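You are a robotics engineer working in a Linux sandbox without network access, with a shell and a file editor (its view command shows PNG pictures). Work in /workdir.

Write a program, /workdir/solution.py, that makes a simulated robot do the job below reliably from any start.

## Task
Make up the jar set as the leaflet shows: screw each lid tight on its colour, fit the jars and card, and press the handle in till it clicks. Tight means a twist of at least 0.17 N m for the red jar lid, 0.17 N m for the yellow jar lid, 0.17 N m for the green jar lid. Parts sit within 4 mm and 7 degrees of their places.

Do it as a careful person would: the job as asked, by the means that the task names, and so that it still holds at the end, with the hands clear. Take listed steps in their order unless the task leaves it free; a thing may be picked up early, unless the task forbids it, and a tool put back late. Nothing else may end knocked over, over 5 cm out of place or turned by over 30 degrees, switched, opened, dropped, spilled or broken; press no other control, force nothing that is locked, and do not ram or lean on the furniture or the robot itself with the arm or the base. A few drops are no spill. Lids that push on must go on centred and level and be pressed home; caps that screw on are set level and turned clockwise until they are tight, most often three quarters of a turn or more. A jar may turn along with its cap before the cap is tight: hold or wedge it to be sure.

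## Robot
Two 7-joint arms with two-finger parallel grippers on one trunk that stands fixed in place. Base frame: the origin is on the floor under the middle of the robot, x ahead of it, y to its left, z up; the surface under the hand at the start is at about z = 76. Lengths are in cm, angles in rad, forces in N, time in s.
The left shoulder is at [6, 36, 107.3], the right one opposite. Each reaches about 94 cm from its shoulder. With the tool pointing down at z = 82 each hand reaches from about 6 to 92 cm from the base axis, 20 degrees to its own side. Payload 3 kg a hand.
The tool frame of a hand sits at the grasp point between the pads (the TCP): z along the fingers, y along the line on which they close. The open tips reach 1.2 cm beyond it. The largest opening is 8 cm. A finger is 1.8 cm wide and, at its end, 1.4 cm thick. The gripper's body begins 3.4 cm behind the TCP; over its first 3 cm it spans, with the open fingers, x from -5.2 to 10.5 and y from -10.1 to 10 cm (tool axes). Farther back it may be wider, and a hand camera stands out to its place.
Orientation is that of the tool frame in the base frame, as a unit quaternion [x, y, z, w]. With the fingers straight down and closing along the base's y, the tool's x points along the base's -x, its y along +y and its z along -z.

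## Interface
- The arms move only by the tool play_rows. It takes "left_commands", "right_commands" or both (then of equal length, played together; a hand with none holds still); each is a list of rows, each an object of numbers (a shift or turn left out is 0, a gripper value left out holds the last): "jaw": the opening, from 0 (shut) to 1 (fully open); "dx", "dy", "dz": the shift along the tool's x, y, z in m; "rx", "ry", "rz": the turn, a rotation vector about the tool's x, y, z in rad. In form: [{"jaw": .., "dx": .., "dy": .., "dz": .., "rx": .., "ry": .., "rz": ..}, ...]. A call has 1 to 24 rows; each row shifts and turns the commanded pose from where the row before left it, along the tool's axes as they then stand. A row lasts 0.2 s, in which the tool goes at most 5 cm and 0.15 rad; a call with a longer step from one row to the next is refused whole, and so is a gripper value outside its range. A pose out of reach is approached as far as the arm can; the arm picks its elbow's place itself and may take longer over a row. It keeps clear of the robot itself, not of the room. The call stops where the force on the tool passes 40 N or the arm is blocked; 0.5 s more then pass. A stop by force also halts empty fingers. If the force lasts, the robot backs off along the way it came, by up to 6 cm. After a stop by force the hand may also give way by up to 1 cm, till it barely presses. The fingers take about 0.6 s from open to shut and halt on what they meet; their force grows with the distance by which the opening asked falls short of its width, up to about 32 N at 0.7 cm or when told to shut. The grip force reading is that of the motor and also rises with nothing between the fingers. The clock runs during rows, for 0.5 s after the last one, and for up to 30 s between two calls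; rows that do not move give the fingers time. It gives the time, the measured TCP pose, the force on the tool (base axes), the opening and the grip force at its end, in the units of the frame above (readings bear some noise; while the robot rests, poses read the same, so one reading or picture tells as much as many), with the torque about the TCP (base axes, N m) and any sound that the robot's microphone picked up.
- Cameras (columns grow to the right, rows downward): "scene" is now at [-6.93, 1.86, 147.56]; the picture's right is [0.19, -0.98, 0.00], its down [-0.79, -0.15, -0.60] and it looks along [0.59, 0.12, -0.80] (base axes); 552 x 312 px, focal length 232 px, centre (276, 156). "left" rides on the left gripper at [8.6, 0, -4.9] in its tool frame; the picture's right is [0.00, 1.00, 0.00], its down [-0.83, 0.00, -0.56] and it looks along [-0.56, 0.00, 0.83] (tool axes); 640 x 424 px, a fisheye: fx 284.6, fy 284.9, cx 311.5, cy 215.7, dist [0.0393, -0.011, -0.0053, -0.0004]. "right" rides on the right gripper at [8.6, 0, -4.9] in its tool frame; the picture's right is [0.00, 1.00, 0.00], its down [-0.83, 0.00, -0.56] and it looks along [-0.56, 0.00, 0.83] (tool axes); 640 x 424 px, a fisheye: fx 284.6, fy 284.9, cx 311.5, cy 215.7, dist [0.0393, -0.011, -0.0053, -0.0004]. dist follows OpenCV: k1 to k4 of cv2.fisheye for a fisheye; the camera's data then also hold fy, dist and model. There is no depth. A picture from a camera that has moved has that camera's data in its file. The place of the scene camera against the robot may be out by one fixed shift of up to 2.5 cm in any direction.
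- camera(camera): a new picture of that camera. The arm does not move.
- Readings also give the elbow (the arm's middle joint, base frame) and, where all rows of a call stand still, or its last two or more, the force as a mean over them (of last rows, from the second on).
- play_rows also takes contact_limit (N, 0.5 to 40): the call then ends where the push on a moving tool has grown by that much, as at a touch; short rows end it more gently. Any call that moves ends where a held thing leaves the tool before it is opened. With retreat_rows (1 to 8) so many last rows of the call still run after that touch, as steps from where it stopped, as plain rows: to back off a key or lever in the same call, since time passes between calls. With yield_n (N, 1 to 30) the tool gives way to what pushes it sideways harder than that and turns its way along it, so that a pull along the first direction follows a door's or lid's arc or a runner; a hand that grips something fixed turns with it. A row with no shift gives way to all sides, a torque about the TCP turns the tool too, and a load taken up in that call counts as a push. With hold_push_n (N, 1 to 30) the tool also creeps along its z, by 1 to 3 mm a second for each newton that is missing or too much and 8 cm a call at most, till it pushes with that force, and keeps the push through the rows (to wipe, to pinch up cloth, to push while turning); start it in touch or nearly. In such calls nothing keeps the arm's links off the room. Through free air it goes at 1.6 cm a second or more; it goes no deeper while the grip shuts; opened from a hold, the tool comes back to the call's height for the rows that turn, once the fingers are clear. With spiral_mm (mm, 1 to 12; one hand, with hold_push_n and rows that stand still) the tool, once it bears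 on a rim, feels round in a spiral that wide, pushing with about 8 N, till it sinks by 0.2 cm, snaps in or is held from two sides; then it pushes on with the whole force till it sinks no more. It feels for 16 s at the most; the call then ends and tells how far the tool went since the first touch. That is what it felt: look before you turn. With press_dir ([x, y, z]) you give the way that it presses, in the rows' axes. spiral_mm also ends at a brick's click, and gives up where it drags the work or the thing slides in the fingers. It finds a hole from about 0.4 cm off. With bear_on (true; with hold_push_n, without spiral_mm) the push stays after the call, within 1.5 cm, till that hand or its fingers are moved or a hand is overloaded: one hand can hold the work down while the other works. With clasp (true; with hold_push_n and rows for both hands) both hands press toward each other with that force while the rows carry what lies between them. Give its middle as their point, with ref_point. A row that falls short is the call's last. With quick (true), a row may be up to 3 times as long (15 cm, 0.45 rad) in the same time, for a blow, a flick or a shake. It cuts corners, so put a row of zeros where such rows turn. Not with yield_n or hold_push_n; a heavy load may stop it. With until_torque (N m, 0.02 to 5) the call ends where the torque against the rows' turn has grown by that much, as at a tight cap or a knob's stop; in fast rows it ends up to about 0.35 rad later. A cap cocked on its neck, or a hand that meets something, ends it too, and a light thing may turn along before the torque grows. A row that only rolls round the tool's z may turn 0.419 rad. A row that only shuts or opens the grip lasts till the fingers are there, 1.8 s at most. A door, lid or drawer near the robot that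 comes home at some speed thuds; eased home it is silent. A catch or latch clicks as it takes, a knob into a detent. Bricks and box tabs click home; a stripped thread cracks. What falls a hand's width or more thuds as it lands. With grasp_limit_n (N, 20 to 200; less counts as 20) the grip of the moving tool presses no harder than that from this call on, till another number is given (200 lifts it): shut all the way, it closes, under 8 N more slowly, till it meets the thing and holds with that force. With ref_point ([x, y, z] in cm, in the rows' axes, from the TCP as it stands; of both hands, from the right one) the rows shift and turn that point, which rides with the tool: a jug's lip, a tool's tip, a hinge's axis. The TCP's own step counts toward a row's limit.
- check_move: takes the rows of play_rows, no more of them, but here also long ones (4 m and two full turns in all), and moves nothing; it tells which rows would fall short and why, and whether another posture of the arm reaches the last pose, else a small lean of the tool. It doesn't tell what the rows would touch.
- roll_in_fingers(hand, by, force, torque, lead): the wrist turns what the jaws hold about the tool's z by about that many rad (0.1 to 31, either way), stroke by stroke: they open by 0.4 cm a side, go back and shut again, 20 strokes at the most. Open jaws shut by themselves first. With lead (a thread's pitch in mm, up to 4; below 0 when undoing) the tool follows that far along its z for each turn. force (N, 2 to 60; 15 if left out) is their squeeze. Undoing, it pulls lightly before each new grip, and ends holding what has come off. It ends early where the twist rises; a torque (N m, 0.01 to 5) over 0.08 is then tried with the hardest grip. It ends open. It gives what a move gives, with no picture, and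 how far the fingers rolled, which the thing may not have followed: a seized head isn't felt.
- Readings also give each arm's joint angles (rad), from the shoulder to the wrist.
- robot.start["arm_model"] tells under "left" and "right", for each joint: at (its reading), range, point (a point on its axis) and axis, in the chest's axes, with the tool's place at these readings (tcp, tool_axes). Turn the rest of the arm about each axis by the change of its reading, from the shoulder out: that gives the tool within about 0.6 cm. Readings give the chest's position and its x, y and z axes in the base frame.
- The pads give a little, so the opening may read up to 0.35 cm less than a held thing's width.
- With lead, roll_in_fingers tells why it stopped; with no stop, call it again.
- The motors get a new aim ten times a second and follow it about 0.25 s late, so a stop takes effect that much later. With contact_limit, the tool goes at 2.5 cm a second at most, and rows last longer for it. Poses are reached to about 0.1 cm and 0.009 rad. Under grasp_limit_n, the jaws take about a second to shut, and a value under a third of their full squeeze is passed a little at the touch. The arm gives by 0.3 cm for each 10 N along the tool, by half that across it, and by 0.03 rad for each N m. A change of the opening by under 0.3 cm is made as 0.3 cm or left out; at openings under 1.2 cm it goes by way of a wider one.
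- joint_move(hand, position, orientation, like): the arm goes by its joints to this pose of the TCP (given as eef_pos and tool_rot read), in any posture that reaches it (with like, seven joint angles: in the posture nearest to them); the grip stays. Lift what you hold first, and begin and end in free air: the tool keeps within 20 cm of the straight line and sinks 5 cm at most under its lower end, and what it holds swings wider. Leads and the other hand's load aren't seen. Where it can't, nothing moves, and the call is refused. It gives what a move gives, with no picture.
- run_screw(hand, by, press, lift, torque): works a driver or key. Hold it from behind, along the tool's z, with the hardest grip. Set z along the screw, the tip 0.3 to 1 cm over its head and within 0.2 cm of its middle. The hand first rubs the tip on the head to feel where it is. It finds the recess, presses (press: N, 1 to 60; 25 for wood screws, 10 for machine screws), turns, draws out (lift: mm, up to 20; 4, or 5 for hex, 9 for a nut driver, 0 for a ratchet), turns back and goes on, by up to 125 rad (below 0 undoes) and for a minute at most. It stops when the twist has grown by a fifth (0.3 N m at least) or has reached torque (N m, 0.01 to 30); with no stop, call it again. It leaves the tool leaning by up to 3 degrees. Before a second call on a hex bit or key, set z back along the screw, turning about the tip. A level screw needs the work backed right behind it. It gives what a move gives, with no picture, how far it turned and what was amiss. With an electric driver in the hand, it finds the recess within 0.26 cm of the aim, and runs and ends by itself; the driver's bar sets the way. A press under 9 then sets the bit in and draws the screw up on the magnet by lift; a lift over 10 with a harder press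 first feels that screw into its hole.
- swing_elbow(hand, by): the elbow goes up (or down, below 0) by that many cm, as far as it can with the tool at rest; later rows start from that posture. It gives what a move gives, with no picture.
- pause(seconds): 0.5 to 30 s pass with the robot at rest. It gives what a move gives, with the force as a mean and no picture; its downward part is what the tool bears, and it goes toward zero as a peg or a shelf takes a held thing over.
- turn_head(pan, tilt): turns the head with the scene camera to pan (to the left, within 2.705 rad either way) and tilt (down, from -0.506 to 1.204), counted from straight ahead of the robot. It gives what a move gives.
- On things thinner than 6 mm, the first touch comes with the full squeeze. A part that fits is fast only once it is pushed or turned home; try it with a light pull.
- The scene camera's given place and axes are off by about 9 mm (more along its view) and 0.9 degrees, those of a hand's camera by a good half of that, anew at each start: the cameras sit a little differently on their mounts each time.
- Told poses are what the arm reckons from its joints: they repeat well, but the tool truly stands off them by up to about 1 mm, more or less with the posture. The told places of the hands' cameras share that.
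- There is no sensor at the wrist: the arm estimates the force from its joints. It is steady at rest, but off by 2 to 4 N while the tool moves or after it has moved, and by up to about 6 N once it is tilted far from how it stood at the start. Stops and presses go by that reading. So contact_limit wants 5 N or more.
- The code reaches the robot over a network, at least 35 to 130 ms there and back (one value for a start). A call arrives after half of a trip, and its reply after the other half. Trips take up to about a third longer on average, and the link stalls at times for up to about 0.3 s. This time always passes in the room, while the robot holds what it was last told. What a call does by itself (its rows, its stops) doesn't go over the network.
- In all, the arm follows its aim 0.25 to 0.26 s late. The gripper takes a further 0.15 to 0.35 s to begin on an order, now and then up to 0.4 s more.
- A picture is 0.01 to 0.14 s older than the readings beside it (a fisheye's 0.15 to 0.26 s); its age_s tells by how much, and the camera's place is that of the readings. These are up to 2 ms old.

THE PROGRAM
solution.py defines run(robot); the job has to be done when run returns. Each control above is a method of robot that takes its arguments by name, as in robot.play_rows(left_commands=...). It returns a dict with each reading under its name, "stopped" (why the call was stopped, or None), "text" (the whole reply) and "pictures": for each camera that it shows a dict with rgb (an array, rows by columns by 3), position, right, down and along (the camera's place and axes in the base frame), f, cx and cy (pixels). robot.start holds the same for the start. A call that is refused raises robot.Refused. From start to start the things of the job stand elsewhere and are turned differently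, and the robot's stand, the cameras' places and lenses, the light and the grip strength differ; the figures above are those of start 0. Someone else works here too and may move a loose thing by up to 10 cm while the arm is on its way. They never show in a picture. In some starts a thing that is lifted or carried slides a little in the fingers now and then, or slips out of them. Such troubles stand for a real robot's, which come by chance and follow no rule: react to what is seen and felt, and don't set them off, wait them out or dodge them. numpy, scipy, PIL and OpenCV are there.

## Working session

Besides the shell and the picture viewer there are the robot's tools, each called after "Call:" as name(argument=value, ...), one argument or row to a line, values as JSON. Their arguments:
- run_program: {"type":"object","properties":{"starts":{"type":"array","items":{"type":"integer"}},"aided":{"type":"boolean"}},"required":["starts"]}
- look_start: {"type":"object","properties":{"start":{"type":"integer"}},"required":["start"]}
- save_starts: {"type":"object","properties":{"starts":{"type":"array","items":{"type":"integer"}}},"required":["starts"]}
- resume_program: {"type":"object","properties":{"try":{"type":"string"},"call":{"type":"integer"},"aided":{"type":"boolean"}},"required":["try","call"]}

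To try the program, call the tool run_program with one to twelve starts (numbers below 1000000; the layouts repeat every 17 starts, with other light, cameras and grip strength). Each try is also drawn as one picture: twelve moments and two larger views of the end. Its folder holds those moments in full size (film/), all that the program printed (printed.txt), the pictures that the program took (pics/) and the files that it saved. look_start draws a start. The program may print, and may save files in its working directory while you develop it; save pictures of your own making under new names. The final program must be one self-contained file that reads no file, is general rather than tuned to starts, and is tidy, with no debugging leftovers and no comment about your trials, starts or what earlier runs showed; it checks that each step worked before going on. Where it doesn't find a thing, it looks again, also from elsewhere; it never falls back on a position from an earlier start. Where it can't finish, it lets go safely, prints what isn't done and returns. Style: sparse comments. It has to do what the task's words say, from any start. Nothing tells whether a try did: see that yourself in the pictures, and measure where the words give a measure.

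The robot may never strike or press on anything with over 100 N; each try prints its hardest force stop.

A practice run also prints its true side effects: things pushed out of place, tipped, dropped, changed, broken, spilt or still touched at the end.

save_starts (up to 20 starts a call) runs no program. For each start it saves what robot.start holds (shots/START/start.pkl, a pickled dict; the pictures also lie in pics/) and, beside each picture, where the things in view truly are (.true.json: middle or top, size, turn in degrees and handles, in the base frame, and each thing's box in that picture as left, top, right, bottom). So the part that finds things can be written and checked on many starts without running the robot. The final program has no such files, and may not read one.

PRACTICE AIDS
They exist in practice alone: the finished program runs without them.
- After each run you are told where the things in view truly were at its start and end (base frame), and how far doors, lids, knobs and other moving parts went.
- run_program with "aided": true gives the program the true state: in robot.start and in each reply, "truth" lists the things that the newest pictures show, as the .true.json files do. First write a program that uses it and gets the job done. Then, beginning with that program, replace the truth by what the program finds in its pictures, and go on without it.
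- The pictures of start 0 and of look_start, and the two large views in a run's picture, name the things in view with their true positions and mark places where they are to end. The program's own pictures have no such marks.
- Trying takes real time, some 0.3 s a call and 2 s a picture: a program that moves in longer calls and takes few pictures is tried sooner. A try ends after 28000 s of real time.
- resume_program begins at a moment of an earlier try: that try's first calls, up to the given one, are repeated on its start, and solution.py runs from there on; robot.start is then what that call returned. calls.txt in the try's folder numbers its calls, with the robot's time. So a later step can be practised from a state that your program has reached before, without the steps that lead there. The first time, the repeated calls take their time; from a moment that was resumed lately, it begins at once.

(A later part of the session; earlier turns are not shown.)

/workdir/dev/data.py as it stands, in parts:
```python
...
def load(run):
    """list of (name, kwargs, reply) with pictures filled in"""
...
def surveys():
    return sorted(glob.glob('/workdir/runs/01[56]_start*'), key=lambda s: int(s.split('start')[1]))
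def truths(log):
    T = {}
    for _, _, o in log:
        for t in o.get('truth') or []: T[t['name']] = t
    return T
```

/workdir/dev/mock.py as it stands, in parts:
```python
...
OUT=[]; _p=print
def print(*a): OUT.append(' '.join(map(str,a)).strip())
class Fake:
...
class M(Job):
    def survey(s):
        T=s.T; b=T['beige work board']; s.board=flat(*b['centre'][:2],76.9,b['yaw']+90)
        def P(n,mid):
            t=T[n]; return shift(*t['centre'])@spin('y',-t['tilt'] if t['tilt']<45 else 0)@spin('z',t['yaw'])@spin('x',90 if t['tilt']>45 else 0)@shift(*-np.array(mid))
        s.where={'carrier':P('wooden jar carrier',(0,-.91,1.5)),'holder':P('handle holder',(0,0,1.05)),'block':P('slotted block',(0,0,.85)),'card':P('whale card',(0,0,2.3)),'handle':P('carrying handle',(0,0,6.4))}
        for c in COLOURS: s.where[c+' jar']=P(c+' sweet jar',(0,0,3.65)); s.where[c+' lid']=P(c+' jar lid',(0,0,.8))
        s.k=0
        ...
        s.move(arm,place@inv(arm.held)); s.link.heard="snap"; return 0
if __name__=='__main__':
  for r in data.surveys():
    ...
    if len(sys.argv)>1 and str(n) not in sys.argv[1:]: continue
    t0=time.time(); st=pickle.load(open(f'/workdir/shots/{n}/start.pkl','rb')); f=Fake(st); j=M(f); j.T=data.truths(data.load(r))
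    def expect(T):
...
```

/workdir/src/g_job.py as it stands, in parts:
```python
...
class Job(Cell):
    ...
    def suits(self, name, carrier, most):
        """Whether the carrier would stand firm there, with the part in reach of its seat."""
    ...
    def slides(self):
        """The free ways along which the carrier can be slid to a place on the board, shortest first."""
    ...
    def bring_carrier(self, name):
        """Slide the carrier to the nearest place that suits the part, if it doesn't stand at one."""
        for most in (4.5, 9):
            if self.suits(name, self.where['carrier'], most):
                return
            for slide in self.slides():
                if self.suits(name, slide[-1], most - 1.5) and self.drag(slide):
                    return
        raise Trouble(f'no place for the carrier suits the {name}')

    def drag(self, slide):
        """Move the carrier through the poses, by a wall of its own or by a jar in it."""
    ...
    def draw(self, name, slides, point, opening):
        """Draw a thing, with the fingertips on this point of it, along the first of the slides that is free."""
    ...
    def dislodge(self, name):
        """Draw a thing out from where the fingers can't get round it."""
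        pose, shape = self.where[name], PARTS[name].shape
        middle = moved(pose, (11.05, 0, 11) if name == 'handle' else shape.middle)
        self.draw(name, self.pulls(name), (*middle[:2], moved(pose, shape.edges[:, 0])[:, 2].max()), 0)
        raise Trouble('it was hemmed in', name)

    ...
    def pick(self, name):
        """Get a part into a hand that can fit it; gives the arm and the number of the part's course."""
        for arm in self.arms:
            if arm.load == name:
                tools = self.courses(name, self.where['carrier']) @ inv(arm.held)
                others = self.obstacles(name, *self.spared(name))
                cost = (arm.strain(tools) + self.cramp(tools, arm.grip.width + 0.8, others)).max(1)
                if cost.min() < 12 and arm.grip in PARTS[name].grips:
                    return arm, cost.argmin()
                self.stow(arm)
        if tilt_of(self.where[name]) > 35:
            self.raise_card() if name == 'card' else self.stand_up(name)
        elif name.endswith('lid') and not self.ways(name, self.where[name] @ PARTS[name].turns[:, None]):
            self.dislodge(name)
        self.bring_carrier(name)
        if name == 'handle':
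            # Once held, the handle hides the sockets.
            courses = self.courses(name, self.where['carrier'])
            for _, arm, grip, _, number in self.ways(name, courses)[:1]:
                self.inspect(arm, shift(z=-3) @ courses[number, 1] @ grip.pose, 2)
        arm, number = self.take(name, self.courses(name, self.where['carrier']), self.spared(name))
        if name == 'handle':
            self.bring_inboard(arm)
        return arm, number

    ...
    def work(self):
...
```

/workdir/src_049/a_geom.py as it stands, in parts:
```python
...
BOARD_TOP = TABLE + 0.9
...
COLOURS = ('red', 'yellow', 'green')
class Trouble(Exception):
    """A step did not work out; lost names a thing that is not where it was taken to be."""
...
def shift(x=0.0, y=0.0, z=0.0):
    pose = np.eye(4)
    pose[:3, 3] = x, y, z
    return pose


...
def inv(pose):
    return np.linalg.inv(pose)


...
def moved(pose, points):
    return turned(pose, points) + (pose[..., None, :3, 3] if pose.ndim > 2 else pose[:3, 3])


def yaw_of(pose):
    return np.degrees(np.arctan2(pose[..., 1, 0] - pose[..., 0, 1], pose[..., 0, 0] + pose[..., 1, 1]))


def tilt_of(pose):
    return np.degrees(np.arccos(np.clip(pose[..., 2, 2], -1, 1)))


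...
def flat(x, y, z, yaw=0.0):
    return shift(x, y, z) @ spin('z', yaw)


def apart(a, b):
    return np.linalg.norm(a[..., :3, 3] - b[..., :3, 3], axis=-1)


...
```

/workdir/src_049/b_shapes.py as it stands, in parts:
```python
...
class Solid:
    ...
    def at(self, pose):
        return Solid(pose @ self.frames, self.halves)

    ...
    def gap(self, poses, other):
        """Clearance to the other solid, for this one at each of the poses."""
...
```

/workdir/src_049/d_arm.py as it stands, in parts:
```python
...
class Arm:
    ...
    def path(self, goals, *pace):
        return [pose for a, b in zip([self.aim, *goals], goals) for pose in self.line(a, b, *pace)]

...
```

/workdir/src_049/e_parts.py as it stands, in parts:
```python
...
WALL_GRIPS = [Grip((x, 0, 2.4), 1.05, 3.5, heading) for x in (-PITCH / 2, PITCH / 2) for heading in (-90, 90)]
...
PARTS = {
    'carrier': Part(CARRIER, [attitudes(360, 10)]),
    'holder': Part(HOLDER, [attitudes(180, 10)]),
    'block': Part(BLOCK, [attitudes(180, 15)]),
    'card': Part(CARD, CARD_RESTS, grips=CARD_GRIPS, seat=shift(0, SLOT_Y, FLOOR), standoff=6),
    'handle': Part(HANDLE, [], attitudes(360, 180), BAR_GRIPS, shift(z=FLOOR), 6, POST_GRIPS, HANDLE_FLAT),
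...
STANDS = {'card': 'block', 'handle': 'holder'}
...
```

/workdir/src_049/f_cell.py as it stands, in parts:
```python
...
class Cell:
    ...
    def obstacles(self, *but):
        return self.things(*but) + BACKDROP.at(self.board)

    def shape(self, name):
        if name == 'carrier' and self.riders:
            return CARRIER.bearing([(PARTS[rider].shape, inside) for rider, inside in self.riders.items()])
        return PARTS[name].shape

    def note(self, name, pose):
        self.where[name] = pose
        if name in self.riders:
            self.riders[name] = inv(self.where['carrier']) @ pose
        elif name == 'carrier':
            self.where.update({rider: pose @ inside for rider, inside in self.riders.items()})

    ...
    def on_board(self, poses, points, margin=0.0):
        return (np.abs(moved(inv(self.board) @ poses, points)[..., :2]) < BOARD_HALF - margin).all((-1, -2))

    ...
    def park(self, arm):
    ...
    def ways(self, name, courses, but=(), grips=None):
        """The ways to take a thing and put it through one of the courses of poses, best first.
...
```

```bash
cd /workdir && cat dev/rec.py; cat dev/data.py | head -40; awk -F'[][]' '$2>=296 && $2<=322' runs/050_start2018/debug.txt | grep -v screw | cut -c1-170
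```

```text
import pickle as _pk
class Recorder:
    def __init__(s, robot):
        s._r = robot; s.Refused = robot.Refused; s.start = robot.start; s.log = [('start', {}, s.slim(robot.start))]; s.truth = {}
        s.note(robot.start)
    def note(s, o):
        for t in o.get('truth') or []: s.truth[t['name']] = t
    def slim(s, o):
        o = dict(o); o['pictures'] = {c: {k: v for k, v in p.items() if k != 'rgb'} for c, p in o.get('pictures', {}).items()}
        return o
    def __getattr__(s, name):
        f = getattr(s._r, name)
        def call(**kw):
            try: o = f(**kw)
            except s.Refused as e:
                s.log.append((name, kw, {'refused': str(e), 'pictures': {}})); raise
            s.log.append((name, kw, s.slim(o))); s.note(o)
            return o
        return call
_run = run
REC = None
def run(robot):
    global REC
    REC = Recorder(robot)
    try: _run(REC)
    finally: _pk.dump(REC.log, open('log.pkl', 'wb'))
import sys, glob, os, pickle, json, numpy as np, cv2
def load(run):
    """list of (name, kwargs, reply) with pictures filled in"""
    d = run if os.path.isdir(run) else '/workdir/runs/' + run
    log = pickle.load(open(d + '/log.pkl', 'rb'))
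    files = sorted((f for f in glob.glob(d + '/pics/*.png') if not os.path.basename(f).startswith('000_')), key=lambda f: int(os.path.basename(f).split('_')[0]))
    k = 0
    resumed = not os.path.exists(d + '/pics/000_left.png')
    if resumed: k = len(log[0][2]['pictures']); log[0][2]['pictures'] = {}
    for name, kw, o in log:
        for c, p in o['pictures'].items():
            if name == 'start': f = d + f'/pics/000_{c}.png'
            else: f = files[k]; k += 1; assert c in f, (f, c)
            p['file'] = f
    if resumed: log[0][2]['pictures'] = {c: p for l in log[2:5] for c, p in l[2]['pictures'].items()}
    return log
def pic(p):
    p = dict(p); p['rgb'] = cv2.imread(p['file'])[..., ::-1].copy(); return p
def surveys():
    return sorted(glob.glob('/workdir/runs/01[56]_start*'), key=lambda s: int(s.split('start')[1]))
def truths(log):
    T = {}
    for _, _, o in log:
        for t in o.get('truth') or []: T[t['name']] = t
    return T
[298]    confirm carrier was (0.09 -0.18 -0.00 1.4 0.0) fit (0.02 0.05 -0.00 -0.4 0.0) sh 0.83 n 114 lk 0.67
[298]    refit red jar was (-0.04 -0.03 0.05 0.3 0.0) fit (-0.04 -0.03 0.05 0.3 0.0) sh 1.00 n 12 lk 0.00
[298]    refit yellow jar was (-0.06 -0.01 0.05 3.6 0.0) fit (-0.06 -0.02 0.05 0.5 0.0) sh 1.00 n 16 lk 0.00
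[298]    refit green jar was (-0.07 0.13 0.05 0.4 0.0) fit (-0.07 0.12 0.05 -0.3 0.0) sh 0.92 n 11 lk 0.00
[298]    refit red lid was (0.02 -0.06 0.05 0.0 0.0) fit (0.02 -0.06 0.05 0.0 0.0) sh 0.96 n 23 lk 0.00
[298]    confirm yellow lid was (0.03 -0.18 0.05 0.0 0.0) fit (-0.05 -0.06 0.06 0.0 0.0) sh 0.96 n 23 lk 0.80
[299]    way green lid left 1.0 grip 0 twist 52 34
[302]    confirm green lid was (-0.07 -0.01 0.00 0.0 0.0) fit (-0.04 -0.06 0.00 0.0 0.0) sh 0.97 n 29 lk 0.92
[304] green lid: the fingers met something
[320]    confirm green lid was (11.26 -6.34 6.85 0.0 0.0) fit (11.03 -6.19 6.82 0.0 0.5) sh 0.50 n 36 lk 0.20
[320]    confirm green lid was (11.26 -6.34 7.45 0.0 0.0) fit (10.78 -6.00 7.17 0.0 7.7) sh 0.53 n 41 lk 0.30
[320]    refound green lid was (0.03 0.02 0.00 0.0 0.0)
```

```bash
cd /workdir && grep -h -B1 -E 'not where it was seen|fingers closed|met something' runs/0{25,31,38,45,46,49,50}_*/debug.txt 2>/dev/null | grep -E 'confirm|:' | cut -c1-130 | tail -70
```

```text
[781]    confirm card was (3.48 -1.25 1.60 179.8 -119.0) fit (3.37 -1.43 1.60 -179.8 -119.0) sh 0.48 n 28 lk 0.68
[784] card: the fingers closed to 0.0 cm
[1029]    confirm card was (3.49 -2.47 1.60 -179.7 -119.0) fit (3.35 -2.62 1.60 -180.0 -119.0) sh 0.41 n 26 lk 0.62
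[1029] card: the card is not where it was seen
[143]    confirm red lid was (-0.04 0.01 0.00 0.0 0.0) fit (-0.06 0.05 0.00 0.0 0.0) sh 0.96 n 27 lk 0.92
[146] red lid: the fingers closed to 0.0 cm
[511]    confirm card was (1.02 -10.17 -0.54 -18.1 -11.6) fit (1.93 -10.98 -0.54 -18.3 -11.6) sh 0.24 n 20 lk 0.38
[511] card: the card is not where it was seen
[545]    confirm card was (-0.59 -6.15 -0.12 -20.9 -1.0) fit (-0.78 -6.39 -0.12 -21.3 -1.0) sh 0.34 n 24 lk 0.39
[545] card: the card is not where it was seen
[579]    confirm card was (-2.52 -5.49 -0.01 21.0 0.7) fit (-1.62 -4.28 -0.01 16.7 0.7) sh 0.12 n 8 lk 0.91
[579] card: the card is not where it was seen
[328]    confirm green lid was (-0.14 0.00 0.00 0.0 0.0) fit (-0.04 -0.05 0.00 0.0 0.0) sh 0.90 n 27 lk 0.90
[331] green lid: the fingers closed to 0.0 cm
[455]    confirm carrier was (0.11 0.16 -0.00 0.3 0.0) fit (0.02 0.06 -0.00 0.1 0.0) sh 0.91 n 31 lk 0.14
[455] handle: the carrier is not where it was seen
[461]    confirm carrier was (0.10 0.14 -0.00 0.2 0.0) fit (0.01 0.08 -0.00 0.1 0.0) sh 0.76 n 26 lk 0.14
[461] handle: the carrier is not where it was seen
[467]    confirm carrier was (0.10 0.12 -0.00 0.1 0.0) fit (0.01 0.06 -0.00 0.0 0.0) sh 0.79 n 27 lk 0.17
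[467] handle: the carrier is not where it was seen
[498]    confirm carrier was (0.08 0.10 -0.00 0.2 0.0) fit (0.01 0.07 -0.00 0.1 0.0) sh 0.85 n 29 lk 0.15
[498] handle: the carrier is not where it was seen
[504]    confirm carrier was (0.09 0.08 -0.00 0.1 0.0) fit (-0.01 0.06 -0.00 -0.1 0.0) sh 0.94 n 32 lk 0.05
[504] handle: the carrier is not where it was seen
[510]    confirm carrier was (0.08 0.06 -0.00 0.2 0.0) fit (-0.02 0.08 -0.00 -0.1 0.0) sh 0.91 n 31 lk 0.13
[510] handle: the carrier is not where it was seen
[572]    confirm carrier was (0.10 0.01 -0.00 0.1 0.0) fit (0.01 0.03 -0.00 -0.0 0.0) sh 0.94 n 32 lk 0.16
[572] handle: the carrier is not where it was seen
[578]    confirm carrier was (0.09 0.05 -0.00 0.2 0.0) fit (-0.01 0.06 -0.00 -0.0 0.0) sh 0.94 n 32 lk 0.10
[578] handle: the carrier is not where it was seen
[609]    confirm carrier was (0.09 0.01 -0.00 0.1 0.0) fit (-0.01 0.04 -0.00 -0.1 0.0) sh 0.83 n 29 lk 0.14
[609] handle: the carrier is not where it was seen
[615]    confirm carrier was (0.09 0.00 -0.00 0.3 0.0) fit (-0.02 0.06 -0.00 -0.0 0.0) sh 0.86 n 30 lk 0.06
[615] handle: the carrier is not where it was seen
[621]    confirm carrier was (0.05 0.01 -0.00 0.3 0.0) fit (-0.01 0.06 -0.00 -0.1 0.0) sh 0.89 n 31 lk 0.12
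[621] handle: the carrier is not where it was seen
[326] green lid: the hand met something
[395] green lid: the hand met something
[227]    confirm yellow lid was (-0.06 -0.06 0.00 0.0 0.0) fit (-0.02 -0.09 0.00 0.0 0.0) sh 1.00 n 30 lk 0.89
[230] yellow lid: the fingers closed to 0.0 cm
[57]    confirm yellow jar was (2.69 5.19 0.05 2.7 0.0) fit (2.52 5.60 0.05 1.3 0.0) sh 0.25 n 3 lk 0.08
[57] yellow jar: the yellow jar is not where it was seen
[35]    confirm red jar was (-9.29 3.24 0.05 -0.2 0.0) fit (-9.05 4.24 0.05 -7.2 0.0) sh 0.33 n 4 lk 0.18
[35] red jar: the red jar is not where it was seen
[140]    confirm yellow jar was (0.80 0.56 3.22 -10.3 -60.5) fit (1.33 0.50 3.22 -14.5 -60.5) sh 0.58 n 7 lk 0.22
[140] yellow jar: the yellow jar is not where it was seen
[57]    confirm yellow jar was (-4.63 -7.88 0.05 0.5 0.0) fit (-4.62 -7.87 0.05 0.5 0.0) sh 0.08 n 1 lk 0.09
[57] yellow jar: the yellow jar is not where it was seen
[35]    confirm red jar was (7.17 -6.13 0.05 -0.5 0.0) fit (7.13 -6.07 0.05 -0.6 0.0) sh 0.08 n 1 lk 0.08
[35] red jar: the red jar is not where it was seen
[79]    confirm green jar was (-4.00 -8.63 0.05 -2.0 0.0) fit (-3.62 -8.92 0.05 -3.4 0.0) sh 0.33 n 4 lk 0.08
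[79] green jar: the green jar is not where it was seen
[200]    confirm yellow lid was (-0.10 -0.01 0.00 0.0 0.0) fit (0.02 -0.02 0.00 0.0 0.0) sh 1.00 n 30 lk 0.89
[203] yellow lid: the fingers closed to 0.0 cm
[35]    confirm red jar was (-5.75 6.10 0.05 -0.6 0.0) fit (-5.64 6.97 0.05 -8.0 0.0) sh 0.42 n 5 lk 0.18
[35] red jar: the red jar is not where it was seen
[35]    confirm red jar was (-4.57 2.87 0.05 -0.2 0.0) fit (-4.55 2.85 0.05 -0.1 0.0) sh 0.33 n 4 lk 0.11
[35] red jar: the red jar is not where it was seen
[75]    confirm yellow jar was (-6.91 0.32 0.05 3.1 0.0) fit (-6.94 0.29 0.05 3.2 0.0) sh 0.08 n 1 lk 0.08
[75] yellow jar: the yellow jar is not where it was seen
[79]    confirm green jar was (8.06 2.72 0.05 -4.2 0.0) fit (8.15 2.76 0.05 -4.2 0.0) sh 0.17 n 2 lk 0.15
[79] green jar: the green jar is not where it was seen
[305]    confirm green lid was (-0.02 -0.04 0.00 0.0 0.0) fit (0.06 -0.04 0.00 0.0 0.0) sh 0.93 n 28 lk 0.91
[308] green lid: the fingers closed to 0.0 cm
[35]    confirm red jar was (-5.67 0.73 0.05 2.3 0.0) fit (-5.69 0.72 0.05 2.4 0.0) sh 0.08 n 1 lk 0.12
[35] red jar: the red jar is not where it was seen
[302]    confirm green lid was (-0.07 -0.01 0.00 0.0 0.0) fit (-0.04 -0.06 0.00 0.0 0.0) sh 0.97 n 29 lk 0.92
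[304] green lid: the fingers met something
[51]    confirm red jar was (0.62 -5.17 0.05 0.3 0.0) fit (0.56 -5.26 0.05 0.4 0.0) sh 0.25 n 3 lk 0.10
[51] red jar: the red jar is not where it was seen
```

```bash
cd /workdir && python - <<'E'
p='src/g_job.py'; s=open(p).read()
s=s.replace("""        elif name.endswith('lid') and not self.ways(name, self.where[name] @ PARTS[name].turns[:, None]):
            self.dislodge(name)
        self.bring_carrier(name)
""","""        if not self.bring_carrier(name):
            if name.endswith('lid'):
                self.dislodge(name)
            raise Trouble('there is no way to take it to the carrier')
""")
s=s.replace("""            if self.suits(name, self.where['carrier'], most):
                return
            for slide in self.slides():
                if self.suits(name, slide[-1], most - 1.5) and self.drag(slide):
                    return
        raise Trouble(f'no place for the carrier suits the {name}')
""","""            if self.suits(name, self.where['carrier'], most):
                return True
            if any(self.suits(name, slide[-1], most - 1.5) and self.drag(slide) for slide in self.slides()):
                return True
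        return False
""")
open(p,'w').write(s)
E
cat > dev/stress.py <<'E'
import sys; sys.argv, ARGS = sys.argv[:1], sys.argv[1:]
exec(open('/workdir/dev/mock.py').read().split("if __name__")[0])
TRIES=3
class S(M):
    def rub(s,arm,name,path,opening): s.park(arm)
    def search(s,name):
        if not s.where: s.survey()
        return []
    def persist(s,step,name):
        if not s.where: s.survey()
        if s.rng.random()<P:
            group=[name]+([STANDS[name]] if name in STANDS else [])
            if s.rng.random()<0.15: group=['carrier']
            for _ in range(200):
                a=s.rng.uniform(0,6.283); d=s.rng.uniform(5,10); T=shift(d*np.cos(a),d*np.sin(a))
                oth=s.obstacles(*group)
                if all(s.shape(g).bulk.gap(T@s.where[g],oth)[0]>GAP and s.on_board(T@s.where[g],PARTS[g].shape.middle[None],-2 if g[-3:] in('jar','lid') else 2) for g in group):
                    for g in group: s.note(g,T@s.where[g])
                    print('MOVED',group[0],moved(inv(s.board),s.where[group[0]][:3,3])[:2]); break
        ok=super().persist(step,name)
        if not ok: s.failed=(name,dict(s.where),dict(s.riders),s.board)
        return ok
P=0.5; GAP=float(ARGS[2]) if len(ARGS)>2 else 1.0
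if __name__=='__main__':
  for seed in range(int(ARGS[0]),int(ARGS[1])):
    for r in data.surveys():
        n=int(r.split('start')[1])
        t0=time.time(); st=pickle.load(open(f'/workdir/shots/{n}/start.pkl','rb')); f=Fake(st); j=S(f); j.T=data.truths(data.load(r)); j.rng=np.random.default_rng(seed*100+n); j.failed=None
        def expect(T):
            for nm,p in j.where.items():
                q=moved(inv(p),T[:3,3])
                if 'lid' in nm and np.linalg.norm(q-(0,0,1.6))<.7: return 4.95
            for nm,p in j.where.items():
                for g in (WALL_GRIPS if nm=='carrier' else PARTS[nm].grips):
                    if apart(p@g.pose,T)<.5 and not (nm=='carrier' and j.riders): return g.width
            return 0
        f.expect=expect; OUT.clear()
        try: j.work()
        except Exception as e: OUT.append('EXC '+repr(e))
        bad=[o for o in OUT if ':' in o or 'EXC' in o]
        _p(seed,n,'%.0fs'%(time.time()-t0),'OK' if not bad else ' | '.join([o for o in OUT if 'MOVED' in o][-1:]+sorted(set(bad),key=bad.index)),flush=True)
        if j.failed: pickle.dump(j.failed,open(f'/workdir/tmp/fail_{seed}_{n}.pkl','wb'))
E
(timeout 570 python dev/stress.py 0 4 > tmp/st0.txt 2>&1 &  timeout 570 python dev/stress.py 10 14 > tmp/st1.txt 2>&1; wait); cat tmp/st0.txt tmp/st1.txt | grep -v 'OK$' | cut -c1-260; cat tmp/st0.txt tmp/st1.txt | grep -c 'OK$'
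```

```text
0 0 10s MOVED red lid [ -4.6 -22.2] | red lid: it was hemmed in | Not done: red lid, yellow lid, green lid, card, handle
0 2 11s MOVED green lid [-12.5 -18. ] | green lid: it was hemmed in | Not done: green lid, card, handle
0 4 9s MOVED red lid [-15.5 -30.9] | red lid: there is no room to slide it | Not done: red lid, yellow lid, green lid, card, handle
0 5 11s MOVED green lid [ -8.6 -21.5] | green lid: it was hemmed in | Not done: green lid, card, handle
0 6 9s MOVED yellow lid [-11.9 -11.9] | yellow lid: it was hemmed in | Not done: yellow lid, green lid, card, handle
0 9 6s MOVED carrier [10.8  7.2] | handle: there is no way to take it to the carrier | Not done: handle
0 13 6s MOVED carrier [11.6 -2.7] | red lid: it was hemmed in | Not done: red lid, yellow lid, green lid, card, handle
1 0 8s MOVED carrier [11.8 -1.3] | red lid: it was hemmed in | Not done: red lid, yellow lid, green lid, card, handle
1 1 11s MOVED green lid [-12.3  -8.4] | green lid: it was hemmed in | Not done: green lid, card, handle
1 4 4s MOVED carrier [-2.1 13.2] | yellow lid: it was hemmed in
1 6 9s MOVED yellow lid [-11.3 -10.2] | yellow lid: it was hemmed in | Not done: yellow lid, green lid, card, handle
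1 9 5s MOVED red lid [-13.5  -2.6] | red lid: it was hemmed in | Not done: red lid, yellow lid, green lid, card, handle
1 10 11s MOVED yellow lid [-11.9 -15.1] | yellow lid: it was hemmed in | Not done: yellow lid, green lid, card, handle
2 0 29s MOVED card [ 11.  -13.6] | card: there is no way to take it to the carrier | Not done: card, handle
2 1 9s MOVED green lid [-7.9 -4.9] | green lid: it was hemmed in | Not done: green lid, card, handle
2 2 12s MOVED green lid [ -9.6 -26.2] | green lid: there is no room to slide it | Not done: green lid, card, handle
2 4 4s MOVED card [  2.1 -24.9] | yellow lid: it was hemmed in
2 5 49s MOVED card [ 12.5 -14.8] | card: there is no way to take it to the carrier | Not done: card, handle
2 6 9s MOVED yellow lid [ -9.6 -19.4] | yellow lid: it was hemmed in | Not done: yellow lid, green lid, card, handle
2 8 35s MOVED card [ 11.6 -15.2] | card: there is no way to take it to the carrier | Not done: card, handle
2 11 11s MOVED green lid [ -9.3 -12.3] | green lid: it was hemmed in | Not done: green lid, card, handle
2 14 2s MOVED red jar [-5.6 18.4] | red jar: there is no way to take it to the carrier | Not done: red jar, yellow jar, green jar, red lid, yellow lid, green lid, card, handle
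3 1 7s MOVED green lid [-9.1 -6.7] | green lid: it was hemmed in | Not done: green lid, card, handle
3 2 9s MOVED yellow lid [ -9.9 -14.5] | yellow lid: it was hemmed in | Not done: yellow lid, green lid, card, handle
3 3 3s MOVED red lid [-10.5  -9.4] | red lid: it was hemmed in | Not done: red lid, yellow lid, green lid, card, handle
3 9 14s MOVED yellow jar [-5.8 32.6] | yellow jar: there is no way to take it to the carrier | Not done: yellow jar, green jar, red lid, yellow lid, green lid, card, handle
3 11 11s MOVED green lid [ -6.7 -15.9] | green lid: it was hemmed in | Not done: green lid, card, handle
3 13 5s MOVED red lid [-8.3 -5.4] | red lid: it was hemmed in | Not done: red lid, yellow lid, green lid, card, handle
10 1 10s MOVED red lid [ -9.  -21.2] | red lid: it was hemmed in | Not done: red lid, yellow lid, green lid, card, handle
10 5 1s MOVED red jar [-3.2 31.1] | red jar: the fingers closed to 0.0 cm | Not done: red jar, yellow jar, green jar, red lid, yellow lid, green lid, card, handle
10 8 29s MOVED card [ 11.  -13.4] | card: there is no way to take it to the carrier | Not done: card, handle
10 11 10s MOVED green lid [ -6.2 -20.1] | green lid: it was hemmed in | Not done: green lid, card, handle
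10 14 2s MOVED red jar [-2.7 16.2] | red jar: there is no way to take it to the carrier | Not done: red jar, yellow jar, green jar, red lid, yellow lid, green lid, card, handle
11 0 10s MOVED green lid [ -9.3 -15.7] | green lid: it was hemmed in | Not done: green lid, card, handle
11 2 7s MOVED yellow lid [-8.1 -5.3] | yellow lid: it was hemmed in | Not done: yellow lid, green lid, card, handle
11 8 39s MOVED card [ 11.1 -16.3] | card: there is no way to take it to the carrier | Not done: card, handle
11 11 10s MOVED green lid [-10.1 -23.9] | green lid: it was hemmed in | Not done: green lid, card, handle
11 13 5s MOVED red lid [-10.7  -4.8] | red lid: it was hemmed in | Not done: red lid, yellow lid, green lid, card, handle
11 14 2s MOVED red jar [-5.5 16.5] | red jar: there is no way to take it to the carrier | Not done: red jar, yellow jar, green jar, red lid, yellow lid, green lid, card, handle
12 0 30s MOVED card [ 11.1 -13.9] | card: there is no way to take it to the carrier | Not done: card, handle
12 1 10s MOVED green lid [-7.9 -2.6] | green lid: it was hemmed in | Not done: green lid, card, handle
12 2 10s MOVED yellow lid [-12.7 -13.8] | yellow lid: it was hemmed in | Not done: yellow lid, green lid, card, handle
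12 11 11s MOVED green lid [-13.2 -24.9] | green lid: it was hemmed in | Not done: green lid, card, handle
12 13 5s MOVED red lid [-10.7  -4.8] | red lid: it was hemmed in | Not done: red lid, yellow lid, green lid, card, handle
13 0 10s MOVED green lid [-12.2 -17.5] | green lid: it was hemmed in | Not done: green lid, card, handle
13 1 10s MOVED red lid [ -9.2 -23.1] | red lid: it was hemmed in | Not done: red lid, yellow lid, green lid, card, handle
13 2 8s MOVED yellow lid [-9.  -8.7] | yellow lid: it was hemmed in | Not done: yellow lid, green lid, card, handle
13 13 5s MOVED red lid [-11.1  -1.3] | red lid: it was hemmed in | Not done: red lid, yellow lid, green lid, card, handle
72
```

```bash
cd /workdir && rm -f tmp/fail_* && python - <<'E'
p='dev/stress.py'; s=open(p).read()
s=s.replace("for g in group: s.note(g,T@s.where[g])","""for g in group:
                        q=T@s.where[g]
                        if g[-3:] in('jar','lid') and tilt_of(q)<45: q=flat(*q[:2,3],BOARD_TOP if s.on_board(q,np.zeros((1,3))) else BOARD_TOP-.4,yaw_of(q))
                        s.note(g,q)""")
s=s.replace("else PARTS[nm].grips):","else [*PARTS[nm].grips,*PARTS[nm].righting]):")
s=s.replace("    def search(s,name):","""    def draw(s,name,*a):
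        super().draw(name,*a); q=s.where[name]; s.where[name]=flat(*q[:2,3],BOARD_TOP,yaw_of(q))
    def search(s,name):""")
open(p,'w').write(s)
E
(timeout 570 python dev/stress.py 0 5 > tmp/st0.txt 2>&1 &  timeout 570 python dev/stress.py 10 15 > tmp/st1.txt 2>&1; wait); cat tmp/st0.txt tmp/st1.txt | grep -v 'OK$' | sed 's/Not done: \([a-z ]*\),.*/ND \1/' | cut -c1-200; cat tmp/st0.txt tmp/st1.txt | grep -c 'OK$'
```

```text
0 0 10s MOVED red lid [ -4.6 -22.2] | red lid: it was hemmed in | ND red lid
0 4 10s MOVED red lid [-15.5 -30.9] | red lid: there is no room to slide it | ND red lid
0 6 49s MOVED card [ 12.3 -14.2] | card: there is no way to take it to the carrier | ND card
0 9 6s MOVED carrier [10.8  7.2] | handle: there is no way to take it to the carrier | Not done: handle
0 13 7s MOVED carrier [11.6 -2.7] | red lid: it was hemmed in | ND red lid
1 0 8s MOVED carrier [11.8 -1.3] | red lid: it was hemmed in | ND red lid
1 1 5s MOVED card [  2.  -19.6] | yellow lid: it was hemmed in
1 4 4s MOVED carrier [-2.1 13.2] | yellow lid: it was hemmed in
1 8 4s MOVED green lid [-13.4  -5.8] | yellow lid: it was hemmed in
2 0 32s MOVED card [ 11.  -13.6] | yellow lid: it was hemmed in | card: there is no way to take it to the carrier | ND card
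2 4 4s MOVED card [  2.1 -24.9] | yellow lid: it was hemmed in
2 5 48s MOVED card [ 12.5 -14.8] | card: there is no way to take it to the carrier | ND card
2 6 46s MOVED card [ 11.2 -15. ] | card: there is no way to take it to the carrier | ND card
2 8 36s MOVED card [ 11.6 -15.2] | card: there is no way to take it to the carrier | ND card
2 10 3s MOVED yellow lid [-14.6   2.1] | yellow lid: it was hemmed in
2 14 2s MOVED red jar [-5.6 18.4] | red jar: there is no way to take it to the carrier | ND red jar
3 2 12s MOVED green lid [-15.4 -29.4] | green lid: there is no room to slide it | ND green lid
3 9 15s MOVED yellow jar [-5.8 32.6] | yellow jar: there is no way to take it to the carrier | ND yellow jar
3 10 5s MOVED card [  3.3 -21.3] | yellow lid: it was hemmed in
3 12 4s MOVED handle [ -7.6 -28.8] | green lid: it was hemmed in
4 6 4s MOVED carrier [1.4 2.2] | red lid: it was hemmed in
4 14 2s MOVED red jar [-3.8 14.2] | red jar: there is no way to take it to the carrier | ND red jar
10 2 4s MOVED carrier [1.8 5.5] | yellow lid: it was hemmed in
10 5 41s MOVED card [ 11.8 -11.6] | card: there is no way to take it to the carrier | ND card
10 8 30s MOVED card [ 11.  -13.4] | card: there is no way to take it to the carrier | ND card
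10 14 2s MOVED red jar [-2.7 16.2] | red jar: there is no way to take it to the carrier | ND red jar
11 3 2s MOVED yellow lid [10.3  7.6] | red lid: it was hemmed in
11 8 40s MOVED card [ 11.1 -16.3] | card: there is no way to take it to the carrier | ND card
11 14 2s MOVED red jar [-5.5 16.5] | red jar: there is no way to take it to the carrier | ND red jar
12 0 30s MOVED card [ 11.1 -13.9] | card: there is no way to take it to the carrier | ND card
12 8 6s MOVED green lid [-15.   -6.2] | red lid: it was hemmed in | green lid: it was hemmed in
12 10 5s MOVED card [  1.6 -17.4] | red lid: it was hemmed in
13 0 30s MOVED card [ 10.2 -15. ] | card: there is no way to take it to the carrier | ND card
13 6 4s MOVED red lid [-14.9 -26.4] | red lid: it was hemmed in
14 3 2s MOVED handle [ -9.1 -33.9] | red lid: it was hemmed in
14 5 4s MOVED handle [  0.9 -25.7] | red lid: it was hemmed in
14 12 4s MOVED handle [ -6.9 -31. ] | green lid: it was hemmed in
113
```

```bash
cd /workdir && ls tmp/fail_* && cat > dev/failinfo.py <<'E'
import sys; sys.argv, ARGS = sys.argv[:1], sys.argv[1:]
exec(open('/workdir/dev/mock.py').read().split("if __name__")[0])
for tag in ARGS:
    name,where,riders,board=pickle.load(open(f'/workdir/tmp/fail_{tag}.pkl','rb'))
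    n=int(tag.split('_')[1]); st=pickle.load(open(f'/workdir/shots/{n}/start.pkl','rb')); j=M(Fake(st)); j.where,j.riders,j.board=where,riders,board
    B=inv(board); me=PARTS[name].shape.bulk
    gaps={k:me.gap(where[name],PARTS[k].shape.bulk.at(p))[0] for k,p in where.items() if k!=name}
    near=sorted(gaps,key=gaps.get)[:3]
    _p(tag,name,'board x %.0f'%board[0,3],'at',(B@where[name])[:3,3],'carrier',(B@where['carrier'])[:2,3],'%.0f'%yaw_of(where['carrier']),'near',[(k,round(float(gaps[k]),1)) for k in near],
       'own ways',len(j.ways(name,where[name]@PARTS[name].turns[:,None])),'slides',sum(1 for _ in j.slides()))
E
python dev/failinfo.py $(ls tmp/fail_* | sed 's/.*fail_//; s/.pkl//')
```

```text
tmp/fail_0_0.pkl
tmp/fail_0_13.pkl
tmp/fail_0_4.pkl
tmp/fail_0_6.pkl
tmp/fail_0_9.pkl
tmp/fail_10_14.pkl
tmp/fail_10_5.pkl
tmp/fail_10_8.pkl
tmp/fail_11_14.pkl
tmp/fail_11_8.pkl
tmp/fail_12_0.pkl
tmp/fail_13_0.pkl
tmp/fail_1_0.pkl
tmp/fail_2_0.pkl
tmp/fail_2_14.pkl
tmp/fail_2_5.pkl
tmp/fail_2_6.pkl
tmp/fail_2_8.pkl
tmp/fail_3_2.pkl
tmp/fail_3_9.pkl
tmp/fail_4_14.pkl
0_0 red lid board x 50 at [ -9.1 -22.2   0. ] carrier [12.2 -3.6] -90 near [('green lid', 3.8), ('holder', 5.3), ('handle', 6.9)] own ways 202 slides 73
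0_13 red lid board x 60 at [-12.3  -3.7   0. ] carrier [11.6 -2.7] -90 near [('yellow lid', 4.0), ('green lid', 4.4), ('carrier', 15.3)] own ways 882 slides 114
0_4 red lid board x 65 at [-15.5 -30.9  -0.4] carrier [ 4.  -0.1] -89 near [('holder', 1.2), ('handle', 2.3), ('green lid', 7.8)] own ways 0 slides 258
0_6 card board x 55 at [ 12.3 -14.2   0.5] carrier [-4.1 -1.9] -11 near [('block', 0.0), ('carrier', 5.6), ('green lid', 7.4)] own ways 0 slides 360
0_9 handle board x 70 at [  1.3 -32.5   0.5] carrier [10.8  7.2] -91 near [('holder', 0.0), ('block', 8.2), ('carrier', 26.6)] own ways 12 slides 154
10_14 red jar board x 60 at [-2.7 16.2  0. ] carrier [-15.4   2.9] 89 near [('carrier', 5.7), ('yellow jar', 6.5), ('green jar', 12.9)] own ways 215 slides 0
10_5 card board x 70 at [ 11.8 -11.6   0.5] carrier [-0.5  1.9] -5 near [('block', 0.0), ('carrier', 6.1), ('green jar', 7.1)] own ways 0 slides 298
10_8 card board x 70 at [ 11.  -13.4   0.5] carrier [ 2.6 -8.4] -90 near [('block', 0.0), ('carrier', 5.0), ('green jar', 5.7)] own ways 0 slides 216
11_14 red jar board x 60 at [-5.5 16.5  0. ] carrier [-15.4   2.9] 89 near [('carrier', 3.0), ('yellow jar', 8.2), ('green jar', 13.5)] own ways 252 slides 0
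11_8 card board x 70 at [ 11.1 -16.3   0.5] carrier [4. 0.] -90 near [('block', 0.0), ('carrier', 3.8), ('green jar', 4.5)] own ways 0 slides 293
12_0 card board x 50 at [ 11.1 -13.9   0.5] carrier [3.9 0. ] -90 near [('block', 0.0), ('carrier', 3.8), ('green jar', 4.6)] own ways 0 slides 215
13_0 card board x 50 at [ 10.2 -15.    0.5] carrier [3.9 0. ] -90 near [('block', 0.0), ('carrier', 3.0), ('green jar', 3.7)] own ways 0 slides 217
1_0 red lid board x 50 at [-11.2 -22.8   0. ] carrier [11.8 -1.3] -90 near [('green lid', 4.3), ('holder', 4.7), ('handle', 6.4)] own ways 221 slides 82
2_0 card board x 50 at [ 11.  -13.6   0.5] carrier [3.9 0. ] -90 near [('block', 0.0), ('carrier', 3.7), ('green jar', 4.4)] own ways 0 slides 206
2_14 red jar board x 60 at [-5.6 18.4  0. ] carrier [-15.4   2.9] 89 near [('carrier', 2.9), ('yellow jar', 9.7), ('green jar', 11.8)] own ways 249 slides 0
2_5 card board x 70 at [ 12.5 -14.8   0.5] carrier [-0.5  1.9] -5 near [('block', 0.0), ('carrier', 9.3), ('green jar', 10.3)] own ways 0 slides 350
2_6 card board x 55 at [ 11.2 -15.    0.5] carrier [-4.1 -1.9] -11 near [('block', 0.0), ('carrier', 4.7), ('green lid', 6.3)] own ways 0 slides 343
2_8 card board x 70 at [ 11.6 -15.2   0.5] carrier [4. 0.] -90 near [('block', 0.0), ('carrier', 4.2), ('green jar', 4.9)] own ways 0 slides 269
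3_2 green lid board x 66 at [-15.4 -29.4  -0.4] carrier [4. 0.] -90 near [('holder', 1.2), ('handle', 2.3), ('carrier', 14.8)] own ways 0 slides 337
3_9 yellow jar board x 70 at [-5.8 32.6  0. ] carrier [12.1 -0.6] -91 near [('green jar', 10.5), ('carrier', 22.7), ('red jar', 25.9)] own ways 232 slides 56
4_14 red jar board x 60 at [-3.8 14.2  0. ] carrier [-15.4   2.9] 89 near [('carrier', 4.7), ('yellow jar', 5.8), ('red lid', 12.4)] own ways 217 slides 0
```

```bash
cd /workdir && cat > dev/moves.py <<'E'
import glob,pickle,numpy as np,collections,os
C=collections.Counter(); full=0; seen=set()
for d in sorted(glob.glob('runs/*/log.pkl')):
    if not os.path.exists(os.path.dirname(d)+'/pics/000_left.png'): continue
    try: log=pickle.load(open(d,'rb'))
    except Exception: continue
    full+=len(log)>400
    last={}; touched={}
    for i,(n,kw,o) in enumerate(log):
        for h in('left','right'):
            if h+'_eef_pos' in o:
                for k,(p,_) in last.items():
                    dd=np.array(o[h+'_eef_pos'])-p
                    big=14 if 'carrier' in k or 'handle' in k or 'board' in k else 5.5
                    if np.linalg.norm(dd)<big and o[h+'_grip_width']<5.3 and o[h+'_grip_width']>0.05: touched[k]=i
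        for t in o.get('truth') or []:
            k=t['name']; p=np.array(t['centre'])
            if k in last and np.linalg.norm(p-last[k][0])>2 and touched.get(k,-9)<last[k][1]-1 and abs(p[2]-last[k][0][2])<.7 and last[k][0][2]<(80.8 if 'sweet' in k else 78 if 'lid' in k else 90):
                key=(d.split('start')[1],k)
                if key not in seen:
                    seen.add(key); C[k]+=1
                    print(d.split('/')[1],i,k,np.round(last[k][0],1),'->',np.round(p-last[k][0],1))
            last[k]=(p,i)
print(full,C)
E
python dev/moves.py | cut -c1-140 | tail -60
```

```text
045_start410 420 gift tag [107. -23.  76.] -> [ 1. 12.  0.]
045_start412 491 gift tag [107. -18.  76.] -> [ 1. 12.  0.]
045_start413 421 gift tag [113.  -6.  76.] -> [ -1. -12.   0.]
045_start414 430 gift tag [ 97. -23.  76.] -> [ 1. 12.  0.]
045_start415 419 gift tag [ 97. -28.  76.] -> [ 1. 12.  0.]
045_start416 403 gift tag [113. -16.  76.] -> [ -1. -12.   0.]
045_start417 421 whale card [69.6  6.3 80. ] -> [-2.4 -0.2  0. ]
045_start417 444 gift tag [112. -33.  76.] -> [ 1. 12.  0.]
045_start418 405 gift tag [102. -23.  76.] -> [ 1. 12.  0.]
046_start1026 441 gift tag [ 97. -23.  76.] -> [ 1. 12.  0.]
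046_start1027 462 gift tag [ 97. -28.  76.] -> [ 1. 12.  0.]
046_start1028 77 green sweet jar [63.5 16.7 80.5] -> [4.  8.6 0. ]
046_start1028 410 gift tag [113. -16.  76.] -> [ -1. -12.   0.]
046_start1029 202 yellow jar lid [64.7 -1.4 77.7] -> [-5.3  1.6  0. ]
046_start1029 462 whale card [69.6  6.9 80. ] -> [-2.7  0.   0. ]
046_start1029 485 gift tag [112. -33.  76.] -> [ 1. 12.  0.]
046_start1030 415 gift tag [102. -23.  76.] -> [ 1. 12.  0.]
046_start420 33 red sweet jar [45.4 37.8 80.5] -> [ 5.8 -6.1  0. ]
046_start420 427 gift tag [ 98. -16.  76.] -> [ -1. -12.   0.]
046_start421 430 gift tag [102. -28.  76.] -> [ 1. 12.  0.]
046_start423 198 gift tag [102. -18.  76.] -> [ 1. 12.  0.]
046_start424 490 gift tag [107. -23.  76.] -> [ 1. 12.  0.]
049_start1025 336 green jar lid [54.5 -8.4 77.4] -> [3.2 1.8 0.3]
049_start1025 483 gift tag [113.  -6.  76.] -> [ -1. -12.   0.]
049_start1025 516 whale card [69.3 13.2 80. ] -> [-1.1 -3.6  0. ]
049_start2001 289 green jar lid [46.3 -1.9 77.7] -> [-3.2 -0.2  0. ]
049_start2001 408 gift tag [ 98. -16.  76.] -> [ -1. -12.   0.]
049_start2002 414 gift tag [102. -28.  76.] -> [ 1. 12.  0.]
049_start2003 334 green jar lid [53.1 -6.  77.7] -> [-4.2 -0.1  0. ]
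049_start2004 292 green jar lid [45.1 -1.8 77.4] -> [3.3 2.1 0.3]
049_start2004 406 gift tag [102. -18.  76.] -> [ 1. 12.  0.]
049_start2006 102 red jar lid [ 52.  -12.6  77.7] -> [-3.9  0.   0. ]
049_start2006 223 yellow jar lid [41.6  9.5 77.7] -> [-4.   0.1  0. ]
049_start2006 346 green jar lid [34.4 -5.6 77.4] -> [3.1 1.9 0.3]
049_start2007 102 red jar lid [ 55.  -13.5  77.6] -> [1.5 2.9 0.1]
049_start2007 327 green jar lid [54.6 10.2 77.4] -> [ 3.6 -1.9  0.3]
049_start2007 471 gift tag [112. -23.  76.] -> [ 1. 12.  0.]
049_start2008 33 red sweet jar [66.9 33.  80.5] -> [ 4.5 -2.9  0. ]
049_start2008 308 green jar lid [ 48.8 -14.8  77.6] -> [1.7 3.3 0.1]
049_start2008 436 gift tag [107. -23.  76.] -> [ 1. 12.  0.]
049_start2010 98 red jar lid [53.4 -9.  77.7] -> [5.9 1.1 0. ]
049_start2010 502 yellow jar lid [68.6 -1.9 77.7] -> [-1.5 -3.   0. ]
049_start2010 725 gift tag [107. -18.  76.] -> [ 1. 12.  0.]
049_start2011 73 yellow sweet jar [62.8 29.3 80.5] -> [ 6.9 -0.3  0. ]
049_start2011 456 gift tag [113.  -6.  76.] -> [ -1. -12.   0.]
050_start2005 454 gift tag [107. -23.  76.] -> [ 1. 12.  0.]
050_start2012 441 gift tag [ 97. -23.  76.] -> [ 1. 12.  0.]
050_start2013 419 gift tag [ 97. -28.  76.] -> [ 1. 12.  0.]
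050_start2014 427 gift tag [113. -16.  76.] -> [ -1. -12.   0.]
050_start2015 77 green sweet jar [82.  39.1 80.5] -> [-5.6 -1.8  0. ]
050_start2015 448 whale card [69.7  6.5 80. ] -> [-2.4 -0.2  0. ]
050_start2015 471 gift tag [112. -33.  76.] -> [ 1. 12.  0.]
050_start2016 306 green jar lid [ 60.5 -12.5  77.7] -> [0.8 6.6 0. ]
050_start2017 33 red sweet jar [63.3 37.7 80.5] -> [ 5.7 -0.8  0. ]
050_start2017 537 gift tag [102. -23.  76.] -> [ 1. 12.  0.]
050_start2018 303 green jar lid [46.4 -1.9 77.7] -> [0.7 5.4 0. ]
050_start2018 431 gift tag [ 98. -16.  76.] -> [ -1. -12.   0.]
050_start2020 48 red sweet jar [63.9 32.6 80.5] -> [-0.7  5.2  0. ]
050_start2021 396 gift tag [103.  -6.  76.] -> [ -1. -12.   0.]
100 Counter({'gift tag': 73, 'red sweet jar': 11, 'whale card': 10, 'green jar lid': 10, 'red jar lid': 5, 'yellow jar lid': 4, 'yellow swee
```

```bash
cd /workdir && python dev/moves.py > tmp/moves.txt; tail -1 tmp/moves.txt; grep -v -E 'gift tag|^049|sweet jar|jar lid' tmp/moves.txt | cut -c1-120 | head -30; echo; grep -E 'sweet jar|jar lid' tmp/moves.txt | grep -v '^049' | wc -l
```

```text
100 Counter({'gift tag': 73, 'red sweet jar': 11, 'whale card': 10, 'green jar lid': 10, 'red jar lid': 5, 'yellow jar lid': 4, 'yellow sweet jar': 4, 'green sweet jar': 2, 'leaflet': 1})
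022_start0 343 leaflet [76.5 -0.9 89.3] -> [ 2.  -0.6  0. ]
025_start114 498 whale card [54.2  3.4 80.6] -> [-0.6 10.2  0. ]
025_start124 489 whale card [66.  13.1 80. ] -> [ 1.7 -4.5  0. ]
026_start0 62 whale card [43.6 -7.  77. ] -> [-5.2 -5.5  0. ]
026_start12 58 whale card [ 53.2 -11.6  77. ] -> [-4.1 -0.1  0. ]
038_start303 439 whale card [52.2 15.1 77. ] -> [-6.2 -0.2  0. ]
038_start311 469 whale card [68.8 12.7 80. ] -> [-2.4 -3.6  0. ]
045_start417 421 whale card [69.6  6.3 80. ] -> [-2.4 -0.2  0. ]
046_start1029 462 whale card [69.6  6.9 80. ] -> [-2.7  0.   0. ]
050_start2015 448 whale card [69.7  6.5 80. ] -> [-2.4 -0.2  0. ]

23
```

```bash
cd /workdir && cat > dev/layouts.py <<'E'
import sys; sys.argv, ARGS = sys.argv[:1], sys.argv[1:]
exec(open('/workdir/dev/mock.py').read().split("if __name__")[0])
runs={}
for r in sorted(glob.glob('/workdir/runs/0[45]*_start*')):
    if glob.glob(r+'/pics/000_left.png') and glob.glob(r+'/log.pkl'): runs[int(r.split('start')[1])%17]=r
st=pickle.load(open('/workdir/shots/0/start.pkl','rb'))
ALL={}
for n,r in sorted(runs.items()):
    log=pickle.load(open(r+'/log.pkl','rb')); j=M(Fake(st)); j.T=data.truths(log[:30]); j.survey(); B=inv(j.board); ALL[n]=(j.board,dict(j.where))
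    ks=[k for k in j.where if k not in STANDS]
    g=sorted((round(float(PARTS[a].shape.bulk.gap(j.where[a],PARTS[b].shape.bulk.at(j.where[b]))[0]),1),a,b) for a,b in itertools.combinations(ks,2))
    f=lambda k:'%.0f,%.0f'%tuple((B@j.where[k])[:2,3])
    _p(n,'B %.0f,%.0f'%tuple(j.board[:2,3]),'C',f('carrier'),'%.0f'%yaw_of(j.where['carrier']),'J',*[f(c+' jar') for c in COLOURS],'L',*[f(c+' lid') for c in COLOURS],g[0],[x for x in g if 'carrier' in x][0][0])
pickle.dump(ALL,open('/workdir/tmp/layouts.pkl','wb'))
E
python dev/layouts.py
```

```text
0 B 50,8 C 4,0 -90 J 2,20 -8,-7 -14,32 L 2,-20 -9,2 -16,-13 (2.8, 'yellow jar', 'yellow lid') 4.1
1 B 70,11 C -3,10 -178 J 10,34 2,-7 12,24 L -15,-24 -12,-12 -16,-1 (3.5, 'carrier', 'green lid') 3.5
2 B 66,9 C 4,0 -90 J 1,24 -13,18 11,25 L -8,-6 -16,-7 -15,-24 (1.3, 'red lid', 'yellow lid') 4.6
3 B 50,17 C -4,-0 167 J -12,23 -7,16 8,23 L -15,-16 6,12 -3,-18 (1.8, 'red jar', 'yellow jar') 6.3
4 B 65,16 C 4,-0 -89 J -0,30 -13,-6 -11,10 L -12,-24 3,-18 -6,-17 (1.4, 'block', 'yellow lid') 2.3
5 B 70,16 C -1,2 -5 J -8,39 -8,13 6,18 L -10,-11 -2,-16 -16,-24 (3.6, 'red lid', 'yellow lid') 3.9
6 B 55,13 C -4,-2 -11 J -1,17 9,22 6,37 L -9,-25 -16,-16 -4,-14 (2.0, 'holder', 'red lid') 4.1
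7 B 56,6 C -0,8 90 J -3,35 -16,17 -12,29 L 0,-21 -14,6 -8,-7 (2.9, 'carrier', 'green lid') 2.9
8 B 70,5 C 4,0 -90 J 0,33 6,21 -6,12 L -13,-25 -14,-0 -7,-12 (2.9, 'holder', 'red lid') 4.4
9 B 70,6 C 4,0 -91 J -11,7 -12,33 11,33 L -15,-8 -6,-8 -9,-19 (2.5, 'carrier', 'yellow lid') 2.5
10 B 60,11 C 1,-6 -180 J 8,18 -15,18 -8,36 L -13,-17 -16,-7 0,-24 (2.2, 'carrier', 'yellow lid') 2.2
11 B 60,11 C 5,10 66 J 3,27 4,37 -13,14 L 2,-13 -8,-9 -16,-20 (2.6, 'carrier', 'red jar') 2.6
12 B 55,3 C 4,0 -90 J -9,34 5,19 -13,27 L -3,-25 -13,-16 -8,-5 (2.0, 'holder', 'red lid') 3.3
13 B 60,6 C 4,0 -90 J 12,17 -8,-2 -15,20 L -16,-6 -13,8 -12,-14 (2.9, 'carrier', 'red jar') 2.9
14 B 60,16 C -15,3 89 J 3,17 6,6 7,33 L -1,-4 -4,-12 -8,-22 (1.5, 'red lid', 'yellow lid') 5.3
15 B 61,16 C -0,-1 24 J -14,26 -5,16 5,36 L -8,-24 0,-20 -16,-18 (3.0, 'red lid', 'green lid') 6.9
16 B 66,12 C 1,-5 -175 J -10,34 8,33 1,37 L -16,-10 -7,6 -12,-18 (2.0, 'yellow jar', 'green jar') 2.3
```

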